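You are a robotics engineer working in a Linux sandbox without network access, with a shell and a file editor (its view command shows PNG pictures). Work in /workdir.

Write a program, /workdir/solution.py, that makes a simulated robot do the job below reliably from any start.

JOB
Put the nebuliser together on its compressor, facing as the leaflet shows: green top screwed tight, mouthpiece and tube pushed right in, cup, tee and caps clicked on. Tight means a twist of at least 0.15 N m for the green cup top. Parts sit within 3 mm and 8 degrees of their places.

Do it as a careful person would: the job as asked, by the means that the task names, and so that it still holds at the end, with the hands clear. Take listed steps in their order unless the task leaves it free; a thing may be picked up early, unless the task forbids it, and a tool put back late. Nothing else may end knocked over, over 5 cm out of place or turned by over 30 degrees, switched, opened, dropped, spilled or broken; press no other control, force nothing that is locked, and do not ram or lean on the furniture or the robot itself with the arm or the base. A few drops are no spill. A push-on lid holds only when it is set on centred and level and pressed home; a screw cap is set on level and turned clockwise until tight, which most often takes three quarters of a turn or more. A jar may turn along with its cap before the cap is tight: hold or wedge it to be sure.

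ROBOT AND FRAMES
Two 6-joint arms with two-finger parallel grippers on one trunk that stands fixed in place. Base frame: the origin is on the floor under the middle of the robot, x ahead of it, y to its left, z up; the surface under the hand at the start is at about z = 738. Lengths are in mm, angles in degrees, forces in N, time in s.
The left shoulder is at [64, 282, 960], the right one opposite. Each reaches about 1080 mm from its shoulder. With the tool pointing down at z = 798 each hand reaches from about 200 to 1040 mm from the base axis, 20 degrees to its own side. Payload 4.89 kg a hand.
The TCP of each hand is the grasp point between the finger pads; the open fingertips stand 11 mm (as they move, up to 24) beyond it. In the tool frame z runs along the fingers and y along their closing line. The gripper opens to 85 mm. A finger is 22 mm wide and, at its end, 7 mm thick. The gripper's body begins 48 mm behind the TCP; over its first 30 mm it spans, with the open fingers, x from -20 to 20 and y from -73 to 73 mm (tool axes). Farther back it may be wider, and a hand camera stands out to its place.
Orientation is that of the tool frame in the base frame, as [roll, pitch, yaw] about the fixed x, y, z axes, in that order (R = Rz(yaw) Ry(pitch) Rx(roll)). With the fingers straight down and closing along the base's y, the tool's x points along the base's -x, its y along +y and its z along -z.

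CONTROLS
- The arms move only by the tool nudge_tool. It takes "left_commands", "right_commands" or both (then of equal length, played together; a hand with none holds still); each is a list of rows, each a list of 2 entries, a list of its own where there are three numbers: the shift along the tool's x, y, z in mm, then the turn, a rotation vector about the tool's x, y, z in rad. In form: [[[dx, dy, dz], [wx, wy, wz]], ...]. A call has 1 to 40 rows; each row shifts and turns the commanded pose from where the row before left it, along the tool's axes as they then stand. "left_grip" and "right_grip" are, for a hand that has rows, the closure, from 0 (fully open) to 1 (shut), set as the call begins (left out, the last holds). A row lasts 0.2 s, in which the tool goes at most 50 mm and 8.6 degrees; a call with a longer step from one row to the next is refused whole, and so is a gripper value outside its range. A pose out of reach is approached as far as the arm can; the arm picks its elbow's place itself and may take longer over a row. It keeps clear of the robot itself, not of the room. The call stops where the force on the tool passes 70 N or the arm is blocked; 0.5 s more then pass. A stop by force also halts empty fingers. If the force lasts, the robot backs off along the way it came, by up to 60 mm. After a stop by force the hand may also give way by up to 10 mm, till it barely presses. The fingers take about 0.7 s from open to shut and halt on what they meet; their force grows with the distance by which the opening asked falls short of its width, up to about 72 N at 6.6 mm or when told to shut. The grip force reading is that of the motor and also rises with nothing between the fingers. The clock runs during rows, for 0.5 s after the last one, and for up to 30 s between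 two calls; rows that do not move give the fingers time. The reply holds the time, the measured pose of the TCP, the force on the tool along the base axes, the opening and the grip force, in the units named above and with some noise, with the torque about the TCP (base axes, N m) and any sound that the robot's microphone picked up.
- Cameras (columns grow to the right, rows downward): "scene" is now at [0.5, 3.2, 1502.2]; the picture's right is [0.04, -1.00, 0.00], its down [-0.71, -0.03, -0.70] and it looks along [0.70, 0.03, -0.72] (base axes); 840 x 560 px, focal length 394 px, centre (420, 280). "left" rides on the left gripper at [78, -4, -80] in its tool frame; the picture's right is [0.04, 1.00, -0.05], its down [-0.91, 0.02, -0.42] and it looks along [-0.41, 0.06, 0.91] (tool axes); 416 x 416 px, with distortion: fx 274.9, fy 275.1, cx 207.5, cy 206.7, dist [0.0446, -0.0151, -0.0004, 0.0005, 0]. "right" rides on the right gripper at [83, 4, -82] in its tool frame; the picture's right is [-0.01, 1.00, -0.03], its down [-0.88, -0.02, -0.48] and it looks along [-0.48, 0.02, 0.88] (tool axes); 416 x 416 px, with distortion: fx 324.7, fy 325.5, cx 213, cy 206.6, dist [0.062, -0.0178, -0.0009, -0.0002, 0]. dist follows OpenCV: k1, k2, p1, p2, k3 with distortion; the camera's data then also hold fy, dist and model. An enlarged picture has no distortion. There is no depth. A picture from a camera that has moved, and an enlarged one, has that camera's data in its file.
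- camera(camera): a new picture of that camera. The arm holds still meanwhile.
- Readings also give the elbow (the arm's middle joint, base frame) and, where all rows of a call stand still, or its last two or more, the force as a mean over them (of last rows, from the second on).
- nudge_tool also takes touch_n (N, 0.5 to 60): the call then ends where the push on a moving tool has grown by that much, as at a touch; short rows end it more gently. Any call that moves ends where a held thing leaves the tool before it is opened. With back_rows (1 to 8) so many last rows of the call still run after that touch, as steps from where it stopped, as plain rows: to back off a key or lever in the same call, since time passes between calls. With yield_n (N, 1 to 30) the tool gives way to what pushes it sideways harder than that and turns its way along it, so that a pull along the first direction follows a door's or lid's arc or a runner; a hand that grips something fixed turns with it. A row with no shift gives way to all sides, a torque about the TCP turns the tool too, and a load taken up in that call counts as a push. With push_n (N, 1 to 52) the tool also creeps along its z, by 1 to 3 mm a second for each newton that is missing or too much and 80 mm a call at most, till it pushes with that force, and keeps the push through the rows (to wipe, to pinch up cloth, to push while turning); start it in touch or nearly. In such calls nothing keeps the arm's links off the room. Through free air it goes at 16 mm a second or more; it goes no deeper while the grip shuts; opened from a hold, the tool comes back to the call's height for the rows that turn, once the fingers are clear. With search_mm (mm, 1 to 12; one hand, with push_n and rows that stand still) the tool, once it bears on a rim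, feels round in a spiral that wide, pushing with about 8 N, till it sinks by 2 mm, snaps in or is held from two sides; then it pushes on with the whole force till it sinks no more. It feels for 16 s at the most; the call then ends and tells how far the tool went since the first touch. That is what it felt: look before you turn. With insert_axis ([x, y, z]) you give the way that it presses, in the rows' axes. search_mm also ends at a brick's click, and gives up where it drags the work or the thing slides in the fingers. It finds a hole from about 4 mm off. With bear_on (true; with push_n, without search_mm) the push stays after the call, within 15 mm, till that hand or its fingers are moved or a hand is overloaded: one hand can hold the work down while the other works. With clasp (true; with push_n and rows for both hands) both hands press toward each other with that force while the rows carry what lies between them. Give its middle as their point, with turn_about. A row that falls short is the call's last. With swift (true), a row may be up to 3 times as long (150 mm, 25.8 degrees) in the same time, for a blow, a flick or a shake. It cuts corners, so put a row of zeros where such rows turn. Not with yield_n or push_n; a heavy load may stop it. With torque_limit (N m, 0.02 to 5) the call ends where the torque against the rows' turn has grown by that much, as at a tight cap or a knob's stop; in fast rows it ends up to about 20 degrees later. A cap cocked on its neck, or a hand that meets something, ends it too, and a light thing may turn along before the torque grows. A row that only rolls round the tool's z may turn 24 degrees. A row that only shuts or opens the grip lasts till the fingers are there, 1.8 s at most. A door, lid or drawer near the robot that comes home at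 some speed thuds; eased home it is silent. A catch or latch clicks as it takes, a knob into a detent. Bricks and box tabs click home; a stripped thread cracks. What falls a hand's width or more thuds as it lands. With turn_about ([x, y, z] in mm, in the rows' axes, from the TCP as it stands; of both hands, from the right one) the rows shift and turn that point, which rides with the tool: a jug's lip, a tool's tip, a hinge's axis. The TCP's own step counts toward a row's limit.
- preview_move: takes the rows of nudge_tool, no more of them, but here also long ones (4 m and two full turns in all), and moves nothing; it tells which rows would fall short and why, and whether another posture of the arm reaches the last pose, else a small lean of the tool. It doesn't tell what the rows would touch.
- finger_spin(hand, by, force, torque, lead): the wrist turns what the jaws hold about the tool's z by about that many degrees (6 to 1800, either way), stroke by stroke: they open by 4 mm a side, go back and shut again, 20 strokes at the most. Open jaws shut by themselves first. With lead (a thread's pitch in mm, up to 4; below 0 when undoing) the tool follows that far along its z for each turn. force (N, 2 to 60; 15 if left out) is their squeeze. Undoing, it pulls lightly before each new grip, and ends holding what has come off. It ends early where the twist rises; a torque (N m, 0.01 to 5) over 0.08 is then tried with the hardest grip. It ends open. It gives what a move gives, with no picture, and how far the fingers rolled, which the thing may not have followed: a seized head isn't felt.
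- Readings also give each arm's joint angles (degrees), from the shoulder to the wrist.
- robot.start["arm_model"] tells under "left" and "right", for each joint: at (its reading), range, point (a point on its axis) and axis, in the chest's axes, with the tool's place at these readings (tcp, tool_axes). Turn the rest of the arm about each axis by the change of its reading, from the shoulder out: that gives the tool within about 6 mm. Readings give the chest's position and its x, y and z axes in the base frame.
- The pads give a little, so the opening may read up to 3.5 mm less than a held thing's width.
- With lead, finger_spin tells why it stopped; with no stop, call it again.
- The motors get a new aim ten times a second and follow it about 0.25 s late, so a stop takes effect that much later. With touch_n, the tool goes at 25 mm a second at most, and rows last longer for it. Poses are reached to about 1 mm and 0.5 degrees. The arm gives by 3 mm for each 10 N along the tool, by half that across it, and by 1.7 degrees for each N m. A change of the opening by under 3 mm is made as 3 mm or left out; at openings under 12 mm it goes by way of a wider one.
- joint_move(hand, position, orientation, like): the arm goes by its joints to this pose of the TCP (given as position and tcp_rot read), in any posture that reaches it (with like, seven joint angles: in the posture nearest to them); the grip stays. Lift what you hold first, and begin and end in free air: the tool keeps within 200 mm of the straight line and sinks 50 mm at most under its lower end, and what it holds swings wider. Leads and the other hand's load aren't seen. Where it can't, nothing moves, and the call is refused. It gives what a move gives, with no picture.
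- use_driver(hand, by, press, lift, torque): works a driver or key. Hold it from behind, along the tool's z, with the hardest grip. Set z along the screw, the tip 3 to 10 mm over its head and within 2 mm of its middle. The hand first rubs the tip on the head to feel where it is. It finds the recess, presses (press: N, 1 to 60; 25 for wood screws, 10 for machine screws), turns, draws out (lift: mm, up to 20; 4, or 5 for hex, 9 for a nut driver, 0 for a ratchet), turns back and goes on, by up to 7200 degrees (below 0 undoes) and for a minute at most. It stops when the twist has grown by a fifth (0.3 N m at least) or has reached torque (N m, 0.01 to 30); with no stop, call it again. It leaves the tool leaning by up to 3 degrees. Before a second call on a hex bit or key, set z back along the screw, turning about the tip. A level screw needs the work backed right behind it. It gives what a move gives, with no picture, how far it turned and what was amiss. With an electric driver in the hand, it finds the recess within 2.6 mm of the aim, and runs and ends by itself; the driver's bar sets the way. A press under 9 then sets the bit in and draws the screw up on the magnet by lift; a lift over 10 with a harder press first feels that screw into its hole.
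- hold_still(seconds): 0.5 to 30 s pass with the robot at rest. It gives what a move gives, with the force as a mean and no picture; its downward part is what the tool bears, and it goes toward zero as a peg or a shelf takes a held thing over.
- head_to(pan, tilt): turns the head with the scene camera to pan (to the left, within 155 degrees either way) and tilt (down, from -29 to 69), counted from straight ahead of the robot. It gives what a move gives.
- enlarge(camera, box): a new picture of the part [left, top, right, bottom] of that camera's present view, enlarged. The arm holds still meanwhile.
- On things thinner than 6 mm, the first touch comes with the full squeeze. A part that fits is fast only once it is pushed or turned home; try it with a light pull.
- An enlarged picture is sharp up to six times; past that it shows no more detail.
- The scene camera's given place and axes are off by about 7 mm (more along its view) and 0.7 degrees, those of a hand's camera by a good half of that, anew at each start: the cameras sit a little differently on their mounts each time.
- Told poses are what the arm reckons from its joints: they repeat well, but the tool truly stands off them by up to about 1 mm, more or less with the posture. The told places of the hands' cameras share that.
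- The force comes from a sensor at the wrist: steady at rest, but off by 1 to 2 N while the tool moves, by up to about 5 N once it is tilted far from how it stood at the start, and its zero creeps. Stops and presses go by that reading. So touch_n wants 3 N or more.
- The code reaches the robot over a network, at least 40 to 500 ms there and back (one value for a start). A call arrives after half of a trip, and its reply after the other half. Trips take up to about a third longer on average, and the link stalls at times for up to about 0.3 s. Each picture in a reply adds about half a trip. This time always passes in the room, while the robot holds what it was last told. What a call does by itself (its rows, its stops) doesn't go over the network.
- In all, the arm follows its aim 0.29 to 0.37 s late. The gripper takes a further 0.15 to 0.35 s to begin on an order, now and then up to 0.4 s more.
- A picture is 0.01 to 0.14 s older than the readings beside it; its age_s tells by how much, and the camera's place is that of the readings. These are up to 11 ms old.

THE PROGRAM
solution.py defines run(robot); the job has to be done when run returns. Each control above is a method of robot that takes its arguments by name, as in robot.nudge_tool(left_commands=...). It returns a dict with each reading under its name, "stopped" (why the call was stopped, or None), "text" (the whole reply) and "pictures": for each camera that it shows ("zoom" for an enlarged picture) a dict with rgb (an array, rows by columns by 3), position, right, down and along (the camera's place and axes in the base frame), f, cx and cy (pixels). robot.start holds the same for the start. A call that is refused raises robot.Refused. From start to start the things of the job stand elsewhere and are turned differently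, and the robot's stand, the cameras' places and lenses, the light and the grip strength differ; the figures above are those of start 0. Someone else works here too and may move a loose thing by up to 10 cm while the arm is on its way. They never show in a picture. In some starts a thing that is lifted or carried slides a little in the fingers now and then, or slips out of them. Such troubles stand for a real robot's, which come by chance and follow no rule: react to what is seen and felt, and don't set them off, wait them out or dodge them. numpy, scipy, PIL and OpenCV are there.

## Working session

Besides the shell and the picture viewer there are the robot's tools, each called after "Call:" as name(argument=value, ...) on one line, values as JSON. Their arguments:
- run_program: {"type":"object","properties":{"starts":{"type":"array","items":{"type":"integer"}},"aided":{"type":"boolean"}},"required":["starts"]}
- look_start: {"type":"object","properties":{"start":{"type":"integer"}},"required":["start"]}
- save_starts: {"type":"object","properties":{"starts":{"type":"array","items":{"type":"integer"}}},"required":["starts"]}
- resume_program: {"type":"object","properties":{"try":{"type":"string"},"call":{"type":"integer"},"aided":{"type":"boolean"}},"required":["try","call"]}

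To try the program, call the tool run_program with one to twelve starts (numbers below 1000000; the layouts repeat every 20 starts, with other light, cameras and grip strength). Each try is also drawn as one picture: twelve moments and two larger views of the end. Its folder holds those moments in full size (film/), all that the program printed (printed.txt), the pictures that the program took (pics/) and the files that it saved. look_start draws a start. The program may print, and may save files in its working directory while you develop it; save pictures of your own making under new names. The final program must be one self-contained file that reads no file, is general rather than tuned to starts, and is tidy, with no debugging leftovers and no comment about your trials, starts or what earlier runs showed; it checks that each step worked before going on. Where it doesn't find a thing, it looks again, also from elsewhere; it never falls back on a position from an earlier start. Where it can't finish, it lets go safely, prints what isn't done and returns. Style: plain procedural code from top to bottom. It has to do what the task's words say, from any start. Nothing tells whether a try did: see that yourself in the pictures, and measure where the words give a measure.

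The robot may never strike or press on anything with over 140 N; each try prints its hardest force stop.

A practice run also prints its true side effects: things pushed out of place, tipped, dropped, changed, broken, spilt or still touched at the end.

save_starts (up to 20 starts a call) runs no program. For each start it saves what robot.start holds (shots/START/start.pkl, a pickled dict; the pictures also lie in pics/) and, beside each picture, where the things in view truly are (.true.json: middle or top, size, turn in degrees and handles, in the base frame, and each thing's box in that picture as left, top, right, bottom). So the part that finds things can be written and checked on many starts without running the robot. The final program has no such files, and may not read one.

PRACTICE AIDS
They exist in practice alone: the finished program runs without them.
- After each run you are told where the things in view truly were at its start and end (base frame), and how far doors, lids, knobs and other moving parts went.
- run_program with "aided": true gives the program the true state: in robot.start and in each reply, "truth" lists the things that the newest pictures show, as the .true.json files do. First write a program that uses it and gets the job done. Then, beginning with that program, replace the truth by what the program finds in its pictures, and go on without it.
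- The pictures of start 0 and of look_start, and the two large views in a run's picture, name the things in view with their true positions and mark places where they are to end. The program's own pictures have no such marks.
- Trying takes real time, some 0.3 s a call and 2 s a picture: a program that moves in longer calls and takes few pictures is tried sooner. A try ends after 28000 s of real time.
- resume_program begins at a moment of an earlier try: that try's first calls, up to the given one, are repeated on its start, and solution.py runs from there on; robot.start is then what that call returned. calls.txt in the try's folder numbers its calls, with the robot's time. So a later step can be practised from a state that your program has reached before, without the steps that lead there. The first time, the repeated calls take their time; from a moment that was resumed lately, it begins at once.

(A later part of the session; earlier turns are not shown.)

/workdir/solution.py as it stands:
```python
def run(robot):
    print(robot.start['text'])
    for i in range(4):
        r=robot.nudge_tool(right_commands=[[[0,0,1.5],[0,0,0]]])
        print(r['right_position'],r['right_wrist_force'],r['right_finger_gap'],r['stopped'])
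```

```bash
cd /workdir && wc -l dev/p*.py && cat b.sh
```

```text
  175 dev/p0_head.py
  307 dev/p1_arm.py
  264 dev/p2_fit.py
  361 dev/p3_find.py
  399 dev/p4_hand.py
   92 dev/p5_run.py
 1598 total
cd /workdir; cat dev/p[0-9]_*.py dev/dbg.py $(for e in "$@"; do echo dev/$e.py; done) > solution.py
```

```bash
cd /workdir && cat dev/p0_head.py dev/p1_arm.py
```

```text
"""Put the nebuliser together on its compressor, in the leaflet's order.

Lengths are in mm and angles in degrees. A pose is a pair (position, rotation matrix).
"""
from contextlib import suppress
from itertools import product

import cv2
import numpy as np
from scipy import ndimage
from scipy.spatial.transform import Rotation

HANDS = ('left', 'right')
SIDE = {'left': 1, 'right': -1}
OTHER = {'left': 'right', 'right': 'left'}
EX, EY, UP = np.eye(3)
FULL_GAP = 85.2

# The steps in order. For each part: the height of its seat over the compressor's top, how far it slides on,
# and how much of that way may be left when a light push is stopped.
SEATS = {'filter': (0, 9.4, 2.5), 'cover': (0, 20.4, 3.5), 'cup': (8.4, 11.4, 3.5), 'baffle': (25.6, 31.4, 2.5),
         'top': (48.2, 22, 6), 'tee': (69, 17.1, 3.5), 'cap': (119.7, 8.8, 3.5),
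         'mouthpiece': (100.6, 17.5, 15.5), 'tube': (100.6, 17.5, 15.5)}
SIDEWAYS = {'mouthpiece': -1, 'tube': 1}  # which way they point along the compressor
CLICKING = ('cover', 'cup', 'tee', 'cap')
FACING = ('cover', 'tee', 'mouthpiece')  # the others may sit turned any way
TIGHT = 0.45  # N m
FIRM = 57  # N, the hardest push for a click or a fit

# How a part may be held: closing line (None for any across its axis), width, and the ends of the line to cover.
HOLDS = {'filter': [(None, 17.6, UP, UP * 19.3)], 'cover': [(None, 32.2, UP * 3, UP * 23)],
         'cup': [(None, 39, UP * 12.4, UP * 44)], 'baffle': [(None, 13.2, UP * 20, UP * 42.7)],
         'top': [(None, 46.6, UP * 0, UP * 12.9)], 'cap': [(None, 22.4, UP * 0, UP * 11.3)],
         'tee': [(EY, 28.6, UP * 3, UP * 25), (EX, 62.2, UP * 19, UP * 44), (UP, 58.3, [-7, 0, 29], [7, 0, 29])],
         'mouthpiece': [(EX, 27.4, UP * 22, UP * 54)], 'tube': [(None, 26, UP * 24, UP * 84)]}
SUNK = {'filter': 9.4, 'baffle': 31.4}  # how much of a seated part the fingers can't get at

# Sections (height, radius) of the round parts at scale 1, from the end that goes on first.
SECTIONS = {
    'filter': [(0, 0), (0, 7.7), (1.1, 8.8), (19.3, 8.8), (20.4, 7.7), (20.4, 0)],
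    'cover': [(0, 13.2), (0, 16.1), (23.2, 16.1), (24.2, 15.1), (24.2, 0), (21, 0), (21, 13.2)],
    'cup': [(0, 5.5), (0, 16.4), (12.4, 16.4), (12.4, 19.5), (48.6, 19.5), (48.6, 16.6), (16.2, 16.6),
            (16.2, 3.9), (37.4, 3.9), (37.4, 0), (12, 0), (12, 5.5)],
    'baffle': [(0, 4.4), (0, 11.6), (2.2, 11.6), (2.2, 7.15), (22.6, 7.15), (22.6, 6.6), (42.7, 6.6),
               (44.6, 4.7), (44.6, 0), (22, 0), (22, 4.4)],
    'top': [(0, 20), (0, 23.3), (12.9, 23.3), (12.9, 15.4), (20.7, 15.4), (20.7, 10.7), (37.2, 10.7),
            (37.9, 10), (37.9, 8.2), (9.5, 8.2), (9.5, 20)],
    'tee': [(0, 13), (0, 14.4), (17.6, 14.4), (17.6, 13.6), (24, 13.4), (24, 0), (17, 0), (17, 11), (2, 11)],
    'cap': [(0, 8.3), (0, 11.2), (11.3, 11.2), (12.6, 9.9), (12.6, 0), (9, 0), (9, 8.3)],
    'mouthpiece': [(0, 8.6), (0, 9.9), (0.8, 10.7), (17.6, 10.7), (17.6, 13.2), (29.5, 13.2), (48, 14.2),
                   (66.3, 13.6), (66.3, 11.9), (29.5, 8.6)],
    'tube': [(0, 8.8), (0, 9.9), (0.8, 10.7), (17.4, 10.7), (17.4, 13.2), (31.1, 13.2), (31.1, 12.9),
             (105, 12.9), (105, 13.2), (116.8, 13.2), (116.8, 11.5)],
}
TEE_PEG = [(41, 0), (41, 10.7), (49.5, 10.7), (49.5, 7.8), (57.3, 7.8), (58.3, 6.8), (58.3, 0)]
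TEE_PIPE = [(-31.1, 13), (-31.1, 14.15), (31.1, 14.15), (31.1, 13), (29, 11), (-29, 11)]
TEE_PIPE_HEIGHT = 31.6
PIPE_WIDTH = 28.3
SQUEEZED = {'filter': (0.9, 0.9, 1)}  # how soft parts shrink in the fingers
CUP_MARKS = (21.3, 26.3, 31.3)
BILL = ([29.5, 48, 66.3], [1, 0.62, 0.45])  # how the mouthpiece flattens along its length

# The compressor's origin is on its top under the air spigot, with x toward the filter's end.
SPIGOT = [(0, 0), (0, 18.4), (7.8, 18.4), (7.8, 4.7), (18.8, 4.7), (19.8, 3.7), (19.8, 0)]
SOCKET = [(0, 9.2), (0, 12.5), (9.4, 12.5), (9.4, 10.4), (8.2, 9.2)]
SOCKET_AT = np.array([84.75, 39.0, 0])
CASE_MIDDLE = np.array([26.0, 13.0, -35.0])
CASE_HALF = np.array([92.6, 63.4, 35.0])
RACK_HALF = np.array([73.0, 53.5, 1.5])
RACK_PEGS = [(-29.5, 46), (-29.5, 14.5), (34.5, 46), (34.5, 14.5), (-20.3, -13.5), (-20.3, -44.5)]
RACK_HEIGHT = 16.6
RACK_BAR = (np.array([-58.5, -29, 6]), np.array([3.2, 10, 6]))

# Level rectangles (middle, half size) that show as edges: vents, slots, and the rack's plate and bar.
FRAMES = {'compressor': [((-42.5 + 7.8 * i, 48.75, 0), (1.4, 12.65, 0)) for i in range(8)],
          'cover': [((0, y, 24.2), (7.9, 0.8, 0)) for y in (-4.9, 0, 4.9)],
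          'rack': [(UP * 2 * RACK_HALF, RACK_HALF), (RACK_BAR[0] + UP * RACK_BAR[1], RACK_BAR[1])]}

# Colours against the table's, as logarithms: brightness, red over green, blue over green.
COLOURS = {'cap': (0.2, 0.45, -0.45), 'top': (-0.4, -0.47, -0.35), 'baffle': (-0.4, -0.33, 0.34),
           'tube': (0.1, -0.2, 0.19), 'filter': (0.35, 0.06, -0.26), 'tee': (0.65, 0.05, -0.055),
           'mouthpiece': (0.65, 0.05, -0.055), 'cup': (0.5, -0.02, -0.015), 'cover': (0.15, 0.01, 0),
           'paper': (0.65, 0.055, -0.065), 'rack': (0.4, -0.1, -0.13)}
# How far each part may be tipped about its x axis when it lies loose.
RESTING = {'filter': (0, 90), 'cover': (0, 90, 180), 'cup': (0, 90, 180), 'baffle': (0, 97), 'top': (0, 90, 117, 180),
           'tee': (0, 91, 101), 'cap': (0, 90, 180), 'mouthpiece': (78, 90, 101, 110), 'tube': (82, 90, 98)}

LEVEL = [0.01, 0.01, 1e4, 1e4, 1e4, 0.01]  # for fits in which a thing may only slide and turn on its level
PINCHED = [0.1, 1, 30, 3, 3, 1]  # likewise, in the tool's axes, for a thing that the fingers have just closed on
SLID = [0.1, 30, 0.3, 30, 2, 30]  # and for one that has slid between them
SEATED = [30, 30, 0.01, 30, 30, 0.01]  # and, in its own axes, for one that is on its seat
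FINE = (1.5, 1, 0.7, 0.5, 0.35)  # how far from its edges a fit looks, round by round
COARSE = (6, 6, 5, 4, 3, 2) + FINE
CELL = 2.0
GRID = np.stack(np.meshgrid(np.arange(200, 1302, CELL), np.arange(-900, 900, CELL), 0, indexing='ij'), -1)[:, :, 0]

job = {}  # all that is known about the robot and the things at the moment


class Setback(Exception):
    """A step didn't work as meant."""


# ---------------------------------------------------------------- geometry

def norm(v):
    return np.linalg.norm(v, axis=-1)


def unit(v):
    return v / (norm(v)[..., None] + 1e-12)


def rotation(vector):
    return Rotation.from_rotvec(vector).as_matrix()


def turn(axis, degrees):
    return rotation(np.asarray(axis) * np.radians(degrees))


def rotvec(R):
    return Rotation.from_matrix(R).as_rotvec()


def angle(a, b):
    return np.degrees(np.arctan2(norm(np.cross(a, b)), np.dot(a, b)))


def swing(a, b):
    """The shortest rotation that takes direction a to direction b."""
    axis = np.cross(a, b)
    return turn(unit(axis if norm(axis) > 1e-6 else np.cross(a, [0.6, 0.8, 0])), angle(a, b))


def compose(a, b):
    return a[0] + a[1] @ b[0], a[1] @ b[1]


def inverse(a):
    return -a[1].T @ a[0], a[1].T


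def shifted(pose, by):
    return pose[0] + by, pose[1]


def apart(a, b):
    """How far two poses are from each other, with a degree counting as a mm."""
    return norm(a[0] - b[0]) + np.degrees(norm(rotvec(a[1].T @ b[1])))


def tool_axes(along, closing):
    z = unit(along)
    y = unit(closing - z * (closing @ z))
    return np.array([np.cross(y, z), y, z]).T


def pointing_down(yaw=0.0, lean=0.0):
    """Fingers down, then leant to point forward, then turned about the vertical."""
    return turn(UP, yaw) @ turn(EY, -lean) @ np.diag([-1.0, 1, -1])


def block(middle, axes, half, radius=0.0):
    """A box, with its edges along z rounded outward by radius."""
    return np.asarray(middle, float), axes, np.asarray(half, float), radius


def block_distance(solid, points):
    middle, axes, half, radius = solid
    q = np.abs((points - middle) @ axes) - half
    side = norm(np.maximum(q[..., :2], 0)) + np.minimum(q[..., :2].max(-1), 0) - radius
    return np.hypot(np.maximum(side, 0), np.maximum(q[..., 2], 0)) + np.minimum(np.maximum(side, q[..., 2]), 0)


# ---------------------------------------------------------------- the arms and what is in their way

def call(control, **arguments):
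    reply = getattr(job['robot'], control)(**arguments)
    job['snaps'] += 'snap' in reply['text']
    if 'left_position' in reply:
        job['readings'] = reply
    return reply


def reading(hand, name):
    return np.array(job['readings'][f'{hand}_{name}'], float)


def tool_pose(hand):
    return reading(hand, 'position'), Rotation.from_euler('xyz', reading(hand, 'tcp_rot'), degrees=True).as_matrix()


def arm_lengths(hand):
    model = job['robot'].start['arm_model'][hand]
    p, axis = np.array(model['point']), np.array(model['axis'])
    return {'base': p[0] + job['robot'].start['chest position'], 'offset': (p[5] - p[0]) @ axis[1],
            'upper': norm(np.cross(p[3] - p[1], axis[1])), 'fore': norm(p[4] - p[3]),
            'wrist': abs((p[6] - p[5]) @ axis[5]), 'tool': abs((model['tcp'] - p[5]) @ axis[6]),
            'range': np.array(model['range'])[[0, 1, 3, 4, 5, 6]]}


def posture(hand, pose):
    """Joint angles and the links as balls (x, y, z, radius) for a tool pose; None if out of reach."""
    arm, side, (P, R) = job['arm'][hand], SIDE[hand], pose
    z = R[:, 2]
    wrist = P - z * arm['tool']
    w = wrist - arm['base']
    if np.hypot(w[0], w[1]) < abs(arm['offset']) + 60:
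        return None
    heading = np.arctan2(w[1], w[0]) - np.arcsin(arm['offset'] / np.hypot(w[0], w[1]))
    ahead = np.array([np.cos(heading), np.sin(heading), 0])
    across = np.array([-ahead[1], ahead[0], 0])
    pitch = np.arctan2(-z @ ahead, -z[2])
    link = np.cos(pitch) * ahead - np.sin(pitch) * UP
    out, up = (w - arm['wrist'] * link) @ np.array([ahead, UP]).T
    cosine = (out ** 2 + up ** 2 - arm['upper'] ** 2 - arm['fore'] ** 2) / (2 * arm['upper'] * arm['fore'])
    if abs(cosine) > 0.975 or abs(z @ across) > 0.94:
        return None
    bend = np.arccos(cosine)
    lift = np.arctan2(out, up) - np.arctan2(arm['fore'] * np.sin(bend), arm['upper'] + arm['fore'] * cosine)
    angles = np.degrees([-side * heading, lift, bend, lift + bend - pitch, np.pi / 2 + np.arcsin(side * z @ across),
                         -side * np.arctan2(link @ R[:, 1], -link @ R[:, 0])])
    if np.any(angles < arm['range'][:, 0] + 6) or np.any(angles > arm['range'][:, 1] - 8):
        return None
    elbow = arm['base'] + arm['upper'] * (np.sin(lift) * ahead + np.cos(lift) * UP)
    fore_end = arm['base'] + out * ahead + up * UP
    balls = [(*(elbow + (fore_end - elbow) * t), 58) for t in np.linspace(0, 1, 7)]
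    balls += [(*(fore_end + across * arm['offset'] * t), 55) for t in (-0.2, 0.5, 1)]
    balls += [(*(wrist - link * (arm['wrist'] + 30)), 52), (*wrist, 55), (*(wrist - z * 30), 52)]
    return angles, np.array(balls)


def tip_reach(gap):
    """How far the fingertips stand beyond the TCP at this opening."""
    return np.interp(gap, [0, 25, 47, 65, 85], [24, 23.7, 21.7, 18, 11])


def hand_balls(pose, gap):
    """The gripper and its camera as balls."""
    half, tip = gap / 2, tip_reach(gap)
    finger = [(x, half + 3.5, tip - 3.6, 3.8) for x in (-7.5, 0, 7.5)]
    finger += [(x, half + 7, tip - back, 7.3) for x in (-4.5, 4.5) for back in (11, 19, 27, 35)]
    finger += [(0, half + 12, tip - 47, 14), (0, half + 23, tip - 50, 13), (0, half / 2 + 42, tip / 2 - 63, 17),
               (0, half / 2 + 12, -52, 19), (0, half / 4 + 50, -82, 17)]
    body = [(0, 0, -70, 22), (0, 24, -88, 22), (0, -24, -88, 22), (80, 0, -100, 25), (55, 2, -122, 15),
            (-42, 0, -100, 20)] + [(0, 0, z, 42) for z in (-130, -160, -190)]
    balls = np.vstack([finger, np.array(finger) * [1, -1, 1, 1], body])
    return np.c_[balls[:, :3] @ pose[1].T + pose[0], balls[:, 3]]


def size_of(name):
    """Length and greatest radius of a part."""
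    return np.max(SECTIONS[name] + (TEE_PEG if name == 'tee' else []), axis=0) * job['scale']


def middle_of(name, pose):
    return pose[0] + pose[1][:, 2] * size_of(name)[0] / 2


def blocks_of(name, pose):
    P, R = pose
    s = job['scale']
    if name == 'compressor':
        return [block(P + R @ CASE_MIDDLE * s, R, CASE_HALF * s - [8, 8, 0], 8),
                block(P + R @ [-41, -42, -14] * s, R, np.array([11, 30, 23]) * s),
                block(P + UP * 4 * s, R, [0, 0, 4 * s], 18.5 * s), block(P + UP * 10 * s, R, [0, 0, 10 * s], 5 * s),
                block(P + R @ SOCKET_AT * s, R, [0, 0, 9.5 * s], 12.5 * s)]
    if name == 'rack':
        pieces = [(UP * RACK_HALF, RACK_HALF), RACK_BAR]
        pieces += [((x, y, RACK_HEIGHT / 2), (3, 1.6, RACK_HEIGHT / 2)) for x, y in RACK_PEGS]
        return [block(P + R @ middle * s, R, np.array(half) * s) for middle, half in pieces]
    barrels = np.array([(12.9, 23.3), (20.7, 15.4), (37.9, 10.7)]) * s if name == 'top' else [size_of(name)]
    solids = [block(P + R[:, 2] * length / 2, R, [0, 0, length / 2], radius) for length, radius in barrels]
    if name == 'tee':
        solids.append(block(P + R[:, 2] * TEE_PIPE_HEIGHT * s, R[:, [1, 2, 0]], [0, 0, 31.1 * s], 14.2 * s))
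    return solids


def obstacles(but=()):
    things = [b for name, pose in job['poses'].items() if name not in but for b in blocks_of(name, pose)]
    return things + [b for name, b in job['room'].items() if name not in but]


def load_balls(hand, pose):
    if not job['held'][hand]:
        return np.zeros((0, 4))
    name, in_hand = job['held'][hand]
    return np.array([(*(middle + axes[:, 2] * t * max(half[2] - 0.6 * radius, 0)), radius * 1.1)
                     for middle, axes, half, radius in blocks_of(name, compose(pose, in_hand))
                     for t in np.linspace(-1, 1, 5)])


def arm_balls(hand, pose, gap):
    found = posture(hand, pose)
    return None if found is None else np.vstack([hand_balls(pose, gap), found[1]])


def ball_gap(a, b):
    return (norm(a[:, None, :3] - b[None, :, :3]) - a[:, None, 3] - b[None, :, 3]).min()


def room_left(points, solids):
    """The distance of each point from the nearest of the blocks."""
    middle, axes, half, radius = map(np.array, zip(*solids))
    return block_distance((middle[:, None], axes, half[:, None], radius[:, None]), points).min(0)


def clearance(hand, pose, gap=None, but=(), loaded=False):
    """Least distance of the arm in this pose from the room, the things and the other arm."""
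    balls = arm_balls(hand, pose, reading(hand, 'finger_gap') if gap is None else gap)
    if balls is None:
        return -999.0
    balls[:, 3] += np.clip(balls[:, 3] - 10, 0, 45) * 0.3
    over_table = (balls[:, 2] - balls[:, 3])[balls[:, 3] > 10].min() - job['table']
    if loaded:
        balls = np.vstack([balls, load_balls(hand, pose)])
    other = arm_balls(OTHER[hand], job['aim'][OTHER[hand]], reading(OTHER[hand], 'finger_gap'))
    return min(over_table, (room_left(balls[:, :3], obstacles(but)) - balls[:, 3]).min(),
               999.0 if other is None else ball_gap(balls, other) - 10)


# ---------------------------------------------------------------- moving

def send(hand, poses, **options):
    """Take the tool through poses, a row each."""
    while poses:
        rows, batch, poses = [], poses[:40], poses[40:]
        for P, R in batch:
            P0, R0 = job['aim'][hand]
            rows.append([(R0.T @ (P - P0)).tolist(), rotvec(R0.T @ R).tolist()])
            job['aim'][hand] = P, R
        reply = call('nudge_tool', **{f'{hand}_commands': rows}, **options)
        astray = norm(reading(hand, 'wrist_force')) < 7 and apart(job['aim'][hand], tool_pose(hand)) > 8
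        if reply['stopped'] or 'push_n' in options or astray:
            job['aim'][hand] = tool_pose(hand)
        if 'left the tool' in (reply['stopped'] or ''):
            if job['held'][hand]:
                name, job['held'][hand] = job['held'][hand][0], None
                raise Setback(f'the {name} slipped out of the fingers')
            poses = batch[np.argmin([apart(pose, job['aim'][hand]) for pose in batch]):] + poses
        elif reply['stopped']:
            break
    return reply


def line(a, b, step=45.0, degrees=7.5):
    w = rotvec(b[1] @ a[1].T)
    n = int(max(norm(b[0] - a[0]) / step, np.degrees(norm(w)) / degrees)) + 1
    return [(a[0] + (b[0] - a[0]) * t, rotation(w * t) @ a[1]) for t in np.arange(1, n + 1) / n]


def glide(hand, pose, step=20.0, **options):
    return send(hand, line(job['aim'][hand], pose, step), **options)


def shift(hand, by, step=20.0, **options):
    return glide(hand, shifted(job['aim'][hand], by), step, **options)


def stay(hand, rows=2, **options):
    return send(hand, [job['aim'][hand]] * rows, **options)


def set_gap(hand, gap):
    return stay(hand, 1, **{f'{hand}_grip': float(np.clip(1 - gap / FULL_GAP, 0, 1))})


def settle(hand, pose, within=0.45):
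    """Go straight to a pose and trim what the joints' friction leaves over."""
    glide(hand, pose)
    for _ in range(4):
        P, R = tool_pose(hand)
        w = rotvec(pose[1] @ R.T)
        if norm(pose[0] - P) < within and norm(w) < 0.008:
            break
        glide(hand, (job['aim'][hand][0] + (pose[0] - P) * 0.7, rotation(w * 0.5) @ job['aim'][hand][1]))


def backed(pose, by):
    return shifted(pose, -pose[1][:, 2] * by)


def tare(hand):
    stay(hand, 3)
    job['tare'][hand] = reading(hand, 'wrist_force'), reading(hand, 'wrist_torque')


def felt(hand):
    return reading(hand, 'wrist_force') - job['tare'][hand][0]


def hold_against():
    """Bring a bracing hand back to where it took hold."""
    for hand, place in job['bracing'].items():
        if norm(place - tool_pose(hand)[0]) > 0.6:
            shift(hand, 0.6 * (place - tool_pose(hand)[0]))


def ease(hand):
    """Give way till the tool hardly presses."""
    for _ in range(8):
        force, z = felt(hand), job['aim'][hand][1][:, 2]
        if norm(force) < 2.5:
            break
        shift(hand, 0.16 * force + 0.2 * z * (force @ z), 4)
        hold_against()
    job['aim'][hand] = tool_pose(hand)


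def advance(hand, goal, way, most, beyond):
    """Push toward a pose in small steps, yielding sideways, up to a force or a click; gives how far short it ends."""
    snaps = job['snaps']
    for _ in range(60):
        to_go, force = goal[0] - tool_pose(hand)[0], felt(hand)
        short, push = to_go @ way, -force @ way
        if short < -beyond or push > most or job['snaps'] > snaps:
            break
        aside = force + way * push
        trim = 0.08 * aside if norm(aside) > 2 else 0.4 * (to_go - way * short)
        shift(hand, way * (2.5 if 10 < push < most - 10 else 1.5) + trim)
        hold_against()
    return short


def leg(hand, a, b):
    """A straight way between two poses, with the roll going the way round that the wrist allows."""
    ends = [posture(hand, pose) for pose in (a, b)]
    if None in ends:
        return None if ends[1] is None else line(a, b)
    tilt = rotvec(swing(a[1][:, 2], b[1][:, 2]))
    roll = np.degrees(rotvec((rotation(tilt) @ a[1]).T @ b[1])[2])
    by_joints = SIDE[hand] * ((ends[1][0][0] - ends[0][0][0]) - (ends[1][0][5] - ends[0][0][5]))
    roll += 360 * np.round((by_joints - roll) / 360)
    step = 30 if job['held'][hand] else 45
    n = int(max(norm(b[0] - a[0]) / step, np.hypot(np.degrees(norm(tilt)), roll) / 8)) + 1
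    return [(a[0] + (b[0] - a[0]) * t, rotation(tilt * t) @ a[1] @ turn(UP, roll * t)) for t in np.arange(1, n + 1) / n]


def route(hand, goal):
    """The lowest clear way to a pose: straight, or over a height, or round by the arm's resting place."""
    here = job['aim'][hand]
    ends = [(pose[0], min(clearance(hand, pose, loaded=True) - 3, 10)) for pose in (here, goal)]
    ways = [[goal]]
    for rise in (60, 130, 200, 270, 340):
        over = [shifted(pose, UP * max(job['table'] + rise - pose[0][2], 0)) for pose in (here, goal)]
        ways.append(over + [goal])
    ways += [[way[0], resting_pose(hand), way[1], goal] for way in ways[2:]]
    for way in ways:
        legs = [leg(hand, a, b) for a, b in zip([here] + way, way)]
        if None in legs:
            continue
        poses = [pose for part in legs for pose in part]
        if all(clearance(hand, pose, loaded=True) > min(min(c + 0.15 * norm((pose[0] - P)[:2]) for P, c in ends), 25)
               for pose in poses):
            return poses
    return None


def travel(hand, goal):
    for _ in range(3):
        poses = route(hand, goal)
        if poses is None:
            raise Setback(f'no clear way for the {hand} hand')
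        reply = send(hand, poses)
        if reply['stopped']:
            raise Setback(f"the {hand} hand was stopped: {reply['stopped']}")
        if norm(tool_pose(hand)[0] - goal[0]) < 4.5:
            return
        job['aim'][hand] = tool_pose(hand)
    raise Setback(f'the {hand} hand fell short')


def resting_pose(hand):
    return np.array([400.0, 300 * SIDE[hand] - 30, job['table'] + 420]), pointing_down()


def rest(hand):
    if norm(job['aim'][hand][0] - resting_pose(hand)[0]) > 20:
        travel(hand, resting_pose(hand))
```

```bash
cd /workdir && cat dev/p2_fit.py
```

```text
# ---------------------------------------------------------------- pictures, and fitting shapes to their edges

def lathe(section, axes=np.eye(3), at=(0, 0, 0), flat=([0], [1])):
    """A solid turned from a section, with a map of which (radius, height) lie inside it."""
    section = np.array(section, float)
    filled = cv2.fillPoly(np.zeros((150, 800), np.uint8), [np.round((section + [35, 0]) * 5).astype(np.int32)], 1)
    return {'section': np.vstack([section, section[:1]]), 'axes': axes, 'at': np.array(at, float), 'flat': flat,
            'inside': cv2.erode(filled, np.ones((3, 3))) > 0}


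def surface(body, t, a):
    """Points of a turned solid, t corners along its section and at the angle a round it."""
    z, r = (np.interp(t % (len(column) - 1), np.arange(len(column)), column) + 0 * a for column in body['section'].T)
    return np.stack([r * np.cos(a), r * np.sin(a) * np.interp(z, *body['flat']), z], -1) @ body['axes'].T + body['at']


def surface_frame(body, t, a):
    """Points, directions round and along the section, and normals."""
    X = surface(body, t, a)
    around, along = unit(surface(body, t, a + 1e-3) - X), unit(surface(body, t + 1e-3, a) - X)
    return X, around, along, unit(np.cross(around, along))


def local_seat(name):
    """Where a part belongs in the compressor's frame, at scale 1."""
    place = UP * SEATS[name][0] + (SOCKET_AT if name in ('filter', 'cover') else 0)
    if name in SIDEWAYS:
        return place + EX * SIDEWAYS[name] * 13.6, tool_axes(EX * SIDEWAYS[name], UP)
    return place, np.eye(3)


def frame_lines(middle, half, step):
    """Points and directions along the sides of a level rectangle."""
    return [[middle + along * t + across * half * side, along] for along, across in ((EX, EY), (EY, EX))
            for side in (1, -1) for t in np.arange(0.8 - along @ half, along @ half - 0.5, step)]


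def bodies_of(name):
    if name == 'compressor':
        return [lathe(SPIGOT), lathe(SOCKET, at=SOCKET_AT)]
    if name == 'rack':
        peg = [(3, 0), (3, 3), (RACK_HEIGHT, 3), (RACK_HEIGHT, 0)]
        return [lathe(peg, at=(x, y, 0), flat=([0], [0.6])) for x, y in RACK_PEGS]
    if name == 'tee':
        return [lathe(SECTIONS[name]), lathe(TEE_PEG), lathe(TEE_PIPE, np.eye(3)[:, [1, 2, 0]], UP * TEE_PIPE_HEIGHT)]
    return [lathe(SECTIONS[name], flat=BILL) if name == 'mouthpiece' else lathe(SECTIONS[name])]


def marks_of(name):
    """Points and directions of the lines that a thing shows besides the edges of its solids."""
    if name == 'cup':
        return [[turn(UP, a) @ [19.5, 0, z], turn(UP, a) @ EY] for z in CUP_MARKS for a in range(0, 360, 8)]
    return [point for middle, half in FRAMES.get(name, []) for point in frame_lines(np.array(middle), np.array(half), 2)]


def make_shape(name, parts=()):
    """The solids of a thing and of the parts seated on it, with their rims, sides and marks sampled."""
    bodies, lines = bodies_of(name), marks_of(name)
    for part in parts:
        P, R = local_seat(part)
        bodies += [dict(body, at=P + R @ body['at'], axes=R @ body['axes']) for body in bodies_of(part)]
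        lines += [[P + R @ point, R @ along] for point, along in marks_of(part)]
    rims, sides = [], []
    for body in bodies:
        section = body['section']
        for i, (z, r) in enumerate(section[:-1]):
            a = np.linspace(0, 2 * np.pi, int(5 * r), endpoint=False)
            rims.append(np.stack([*surface_frame(body, i, a)[:2], surface_frame(body, i - 0.02, a)[3],
                                  surface_frame(body, i + 0.02, a)[3]], 1))
            n = int(abs(section[i + 1, 0] - z) / 1.25)
            if n > 1 and r > 0:
                X, _, along, normal = surface_frame(body, i + (np.arange(n)[:, None] + 0.5) / n,
                                                    np.linspace(0, 2 * np.pi, 49))
                sides.append(np.stack([X, along, normal], 2))
    return {'bodies': bodies, 'rims': np.vstack(rims), 'sides': np.vstack(sides),
            'lines': np.array(lines, float).reshape(-1, 2, 3)}


def in_sight(shape, X, eye):
    """Which points the shape's solids leave in sight from eye."""
    way = 0.6 + np.arange(0, 2 if len(shape['bodies']) > 3 else 1, 1 / 35) ** 1.5 * 60
    rays = X[:, None] + unit(eye - X)[:, None] * way[:, None]
    seen = np.ones(len(X), bool)
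    for body in shape['bodies']:
        q = (rays[seen] - body['at']) @ body['axes']
        r = np.hypot(q[..., 0], q[..., 1] / np.interp(q[..., 2], *body['flat']))
        seen[seen.copy()] = ~body['inside'][np.minimum(r * 5 + 0.5, 149).astype(int),
                                     np.clip(q[..., 2] * 5 + 175.5, 0, 799).astype(int)].any(1)
    return seen


def outline(shape, eye):
    """The edge points seen from eye, their directions and weights, in the shape's own frame."""
    X, T, before, after = shape['rims'].transpose(1, 0, 2)
    front = [((eye - X) * normal).sum(1) > 0 for normal in (before, after)]
    weight = np.where(front[0] != front[1], 1, 0.35 * (front[0] & ((before * after).sum(1) < 0.85)))
    sides = shape['sides']
    facing = ((eye - sides[:, :, 0]) * sides[:, :, 2]).sum(2)
    i, j = np.nonzero(facing[:, 1:] * facing[:, :-1] < 0)
    share = (facing[i, j] / (facing[i, j] - facing[i, j + 1]))[:, None, None]
    more = np.vstack([(sides[i, j] * (1 - share) + sides[i, j + 1] * share)[:, :2], shape['lines']])
    X, T = np.vstack([X[weight > 0], more[:, 0]]), np.vstack([T[weight > 0], more[:, 1]])
    weight = np.r_[weight[weight > 0], np.ones(len(more))]
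    seen = in_sight(shape, X, eye)
    return X[seen], T[seen], weight[seen]


def camera_pose(shot):
    """Where the camera stood, with its mounting error taken out."""
    error = job['camera error'][shot['camera']]
    return compose(shot['told'], (error[:3], rotation(error[3:])))


def project(shot, points):
    C, A = camera_pose(shot)
    q = (points - C) @ A
    return q[..., :2] / np.maximum(q[..., 2:], 1) * shot['f'] + [shot['cx'] - 0.5, shot['cy'] - 0.5]


def on_level(shot, pixels, height):
    """Where the rays of these pixels meet a level plane."""
    C, A = camera_pose(shot)
    q = (np.asarray(pixels, float) - [shot['cx'] - 0.5, shot['cy'] - 0.5]) / shot['f']
    rays = q @ A[:, :2].T + A[:, 2]
    return C + rays * ((height - C[2]) / rays[..., 2:])


def hidden(shot, points):
    """Which points the robot's own hands cover in a picture."""
    C = camera_pose(shot)[0]
    to_balls, rays = shot['balls'][:, :3] - C, unit(points - C)
    depth = rays @ to_balls.T
    return ((depth > 0) & (depth < norm(points - C)[..., None] + shot['balls'][:, 3])
            & (norm(to_balls) ** 2 - depth ** 2 < (shot['balls'][:, 3] + 0.3) ** 2) & (norm(to_balls) > 60)).any(-1)


def as_shot(camera, picture):
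    told = np.array(picture['position']), np.array([picture[k] for k in ('right', 'down', 'along')]).T
    return {'camera': camera, 'told': told, 'f': picture['f'], 'cx': picture['cx'], 'cy': picture['cy'],
            'rgb': picture['rgb'], 'log': cv2.GaussianBlur(np.log(picture['rgb'].astype(np.float32) + 20), (0, 0), 1.0),
            'balls': np.vstack([hand_balls(tool_pose(hand), reading(hand, 'finger_gap')) for hand in HANDS])}


def close_up(hand, point, width):
    """An enlarged picture from a hand's camera, about width mm wide at point."""
    lens = dict(job['lens'][hand], told=compose(tool_pose(hand), job['mount'][hand]))
    side = lens['rgb'].shape[0]
    half = min(lens['f'] * width / 2 / norm(point - lens['told'][0]), side / 2 - 1)
    u, v = np.clip(project(lens, point), half, side - half)
    box = [float(edge) for edge in (u - half, v - half, u + half, v + half)]
    return as_shot(hand, call('enlarge', camera=hand, box=box)['pictures']['zoom'])


def sample(image, pixels):
    pixels = pixels.astype(np.float32)
    return cv2.remap(image, pixels[..., 0], pixels[..., 1], cv2.INTER_LINEAR, borderMode=cv2.BORDER_REPLICATE)


def nearest_edges(shot, pixels, normals, spread):
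    """For each pixel, the way along its normal to the edges near it, and how sure that is."""
    step = max(0.5, spread / 6)
    along = np.arange(-18, 19) * step
    grid = pixels[:, None] + normals[:, None] * along[:, None]
    reach = normals[:, None] * max(0.6 * step, 0.9)
    rise = norm(sample(shot['log'], grid + reach) - sample(shot['log'], grid - reach))
    a, b, c = rise[:, :-2], rise[:, 1:-1], rise[:, 2:]
    offset = along[1:-1] + step * np.clip(0.5 * (a - c) / (a - 2 * b + c - 1e-9), -0.5, 0.5)
    weight = ((b > a) & (b >= c) & (b > 0.04)) * b ** 2 / (b ** 2 + 0.12 ** 2) * np.exp(-0.5 * (offset / spread) ** 2)
    total = weight.sum(1)
    return (weight * offset).sum(1) / (total + 1e-9), total / (total + 0.15)


def edge_terms(name, pose, shot, spread):
    """Edge points of a thing, which way and how far (mm) the picture wants each moved, sureness and weight."""
    P, R = pose
    C, A = camera_pose(shot)
    X, T, weight = outline(job['shapes'][name], (C - P) @ R / job['scale'])
    if any(held and held[0] == name for held in job['held'].values()):
        X = X * SQUEEZED.get(name, 1)
    X, T = X @ R.T * job['scale'] + P, T @ R.T
    pixels = project(shot, X)
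    weight = weight * ((pixels > 3) & (pixels < np.array(shot['rgb'].shape[1::-1]) - 4)).all(1) * ~hidden(shot, X)
    if name in SEATS and P[2] > job['table'] + 60:
        Q, B = job['poses']['compressor']
        weight = weight * in_sight(job['shapes']['built'], (X - Q) @ B / job['scale'], (C - Q) @ B / job['scale'])
    across = np.cross(X - C, T)
    across /= norm(across @ A[:, :2])[:, None] + 1e-9
    per_mm = shot['f'] / np.maximum((X - C) @ A[:, 2], 1)
    offset, sure = nearest_edges(shot, pixels, across @ A[:, :2], max(spread * np.median(per_mm), 0.8))
    return X, across, offset / per_mm, sure, weight


def fit(name, pose, shots, spreads=(3, 2) + FINE, firm=np.full(6, 0.01), axes=np.eye(3)):
    """Move a pose till the thing's edges lie on the pictures'; also gives the share of them that was found.

    firm tells how hard the given pose is kept, along and about the columns of axes.
    """
    P, R = pose
    hub = UP * size_of(name)[0] / 2 if name in SECTIONS else np.zeros(3)
    frame = np.kron(np.eye(2), axes)
    keep = frame @ np.diag(np.asarray(firm) * [1, 1, 1, 400, 400, 400]) @ frame.T
    for spread in spreads:
        X, across, offset, sure, weight = map(np.concatenate, zip(*[edge_terms(name, (P, R), shot, spread)
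                                                                    for shot in shots]))
        centre = P + R @ hub
        J = np.c_[across, np.cross(X - centre, across)]
        back = np.r_[pose[0] + pose[1] @ hub - centre, rotvec(pose[1] @ R.T)]
        damping = np.diag([0.5, 0.5, 0.5, 100, 100, 100])
        move = np.linalg.solve(J.T @ (J * (sure * weight)[:, None]) + keep + damping,
                               J.T @ (sure * weight * offset) * 1.2 + keep @ back)
        R = rotation(move[3:]) @ R
        P = centre + move[:3] - R @ hub
    return (P, R), (sure * weight).sum() / (weight.sum() + 5)


def viewpoint(hand, point, yaw, lean, distance):
    """The tool pose from which the hand's camera has point in its middle."""
    R = pointing_down(yaw, lean)
    place, axes = job['mount'][hand]
    return point - R @ (axes[:, 2] * distance + place), R


def heading_to(hand, point):
    d = point - job['arm'][hand]['base']
    return np.degrees(np.arctan2(d[1], d[0]))


def look_from(hand, point, width, yaw, lean, distance):
    """A close-up of point from the nearest clear place to the one asked for; yaw counts from the arm's heading."""
    for more, less, other in ((0, 1, 0), (40, 1, 0), (0, 0.6, 10), (80, 0.6, 10), (0, 0.3, 20), (60, -0.6, 20),
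                              (140, 0.3, 10), (0, 0, 35), (100, 0, 35), (200, 0, 25)):
        pose = viewpoint(hand, point, heading_to(hand, point) + yaw * less, min(lean + other, 35), distance + more)
        if clearance(hand, pose, loaded=True) > 20 and route(hand, pose):
            travel(hand, pose)
            stay(hand, 1)
            return close_up(hand, point, width)
    raise Setback(f'the {hand} camera gets no view')


def calibrate(shots, spreads):
    """Fit the compressor's place, the kit's scale and the hand cameras' mounting errors to pictures of its top."""
    keep = np.r_[np.zeros(5), [1, 1, 1, 1e5, 1e5, 1e5] * 2]
    for spread in spreads:
        P, R = job['poses']['compressor']
        errors = np.r_[np.zeros(5), job['camera error']['left'], job['camera error']['right']]
        H, g, found = np.diag(keep + 1e-3), -keep * errors, []
        for shot in shots:
            X, across, offset, sure, weight = edge_terms('compressor', (P, R), shot, spread)
            C, A = camera_pose(shot)
            J = np.zeros((len(X), 17))
            J[:, :5] = np.c_[across, np.cross(X - P, across)[:, 2], ((X - P) * across).sum(1)]
            first = 5 + 6 * HANDS.index(shot['camera'])
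            J[:, first:first + 6] = -np.c_[across @ A, np.cross(X - C, across) @ A]
            H += J.T @ (J * (sure * weight)[:, None])
            g += J.T @ (sure * weight * offset)
            found.append((sure * weight).sum() / (weight.sum() + 5))
        move = np.linalg.solve(H, g)
        job['poses']['compressor'] = P + move[:3], rotation(UP * move[3]) @ R
        job['scale'] *= 1 + move[4]
        job['camera error']['left'] = job['camera error']['left'] + move[5:11]
        job['camera error']['right'] = job['camera error']['right'] + move[11:]
    return min(found)
```

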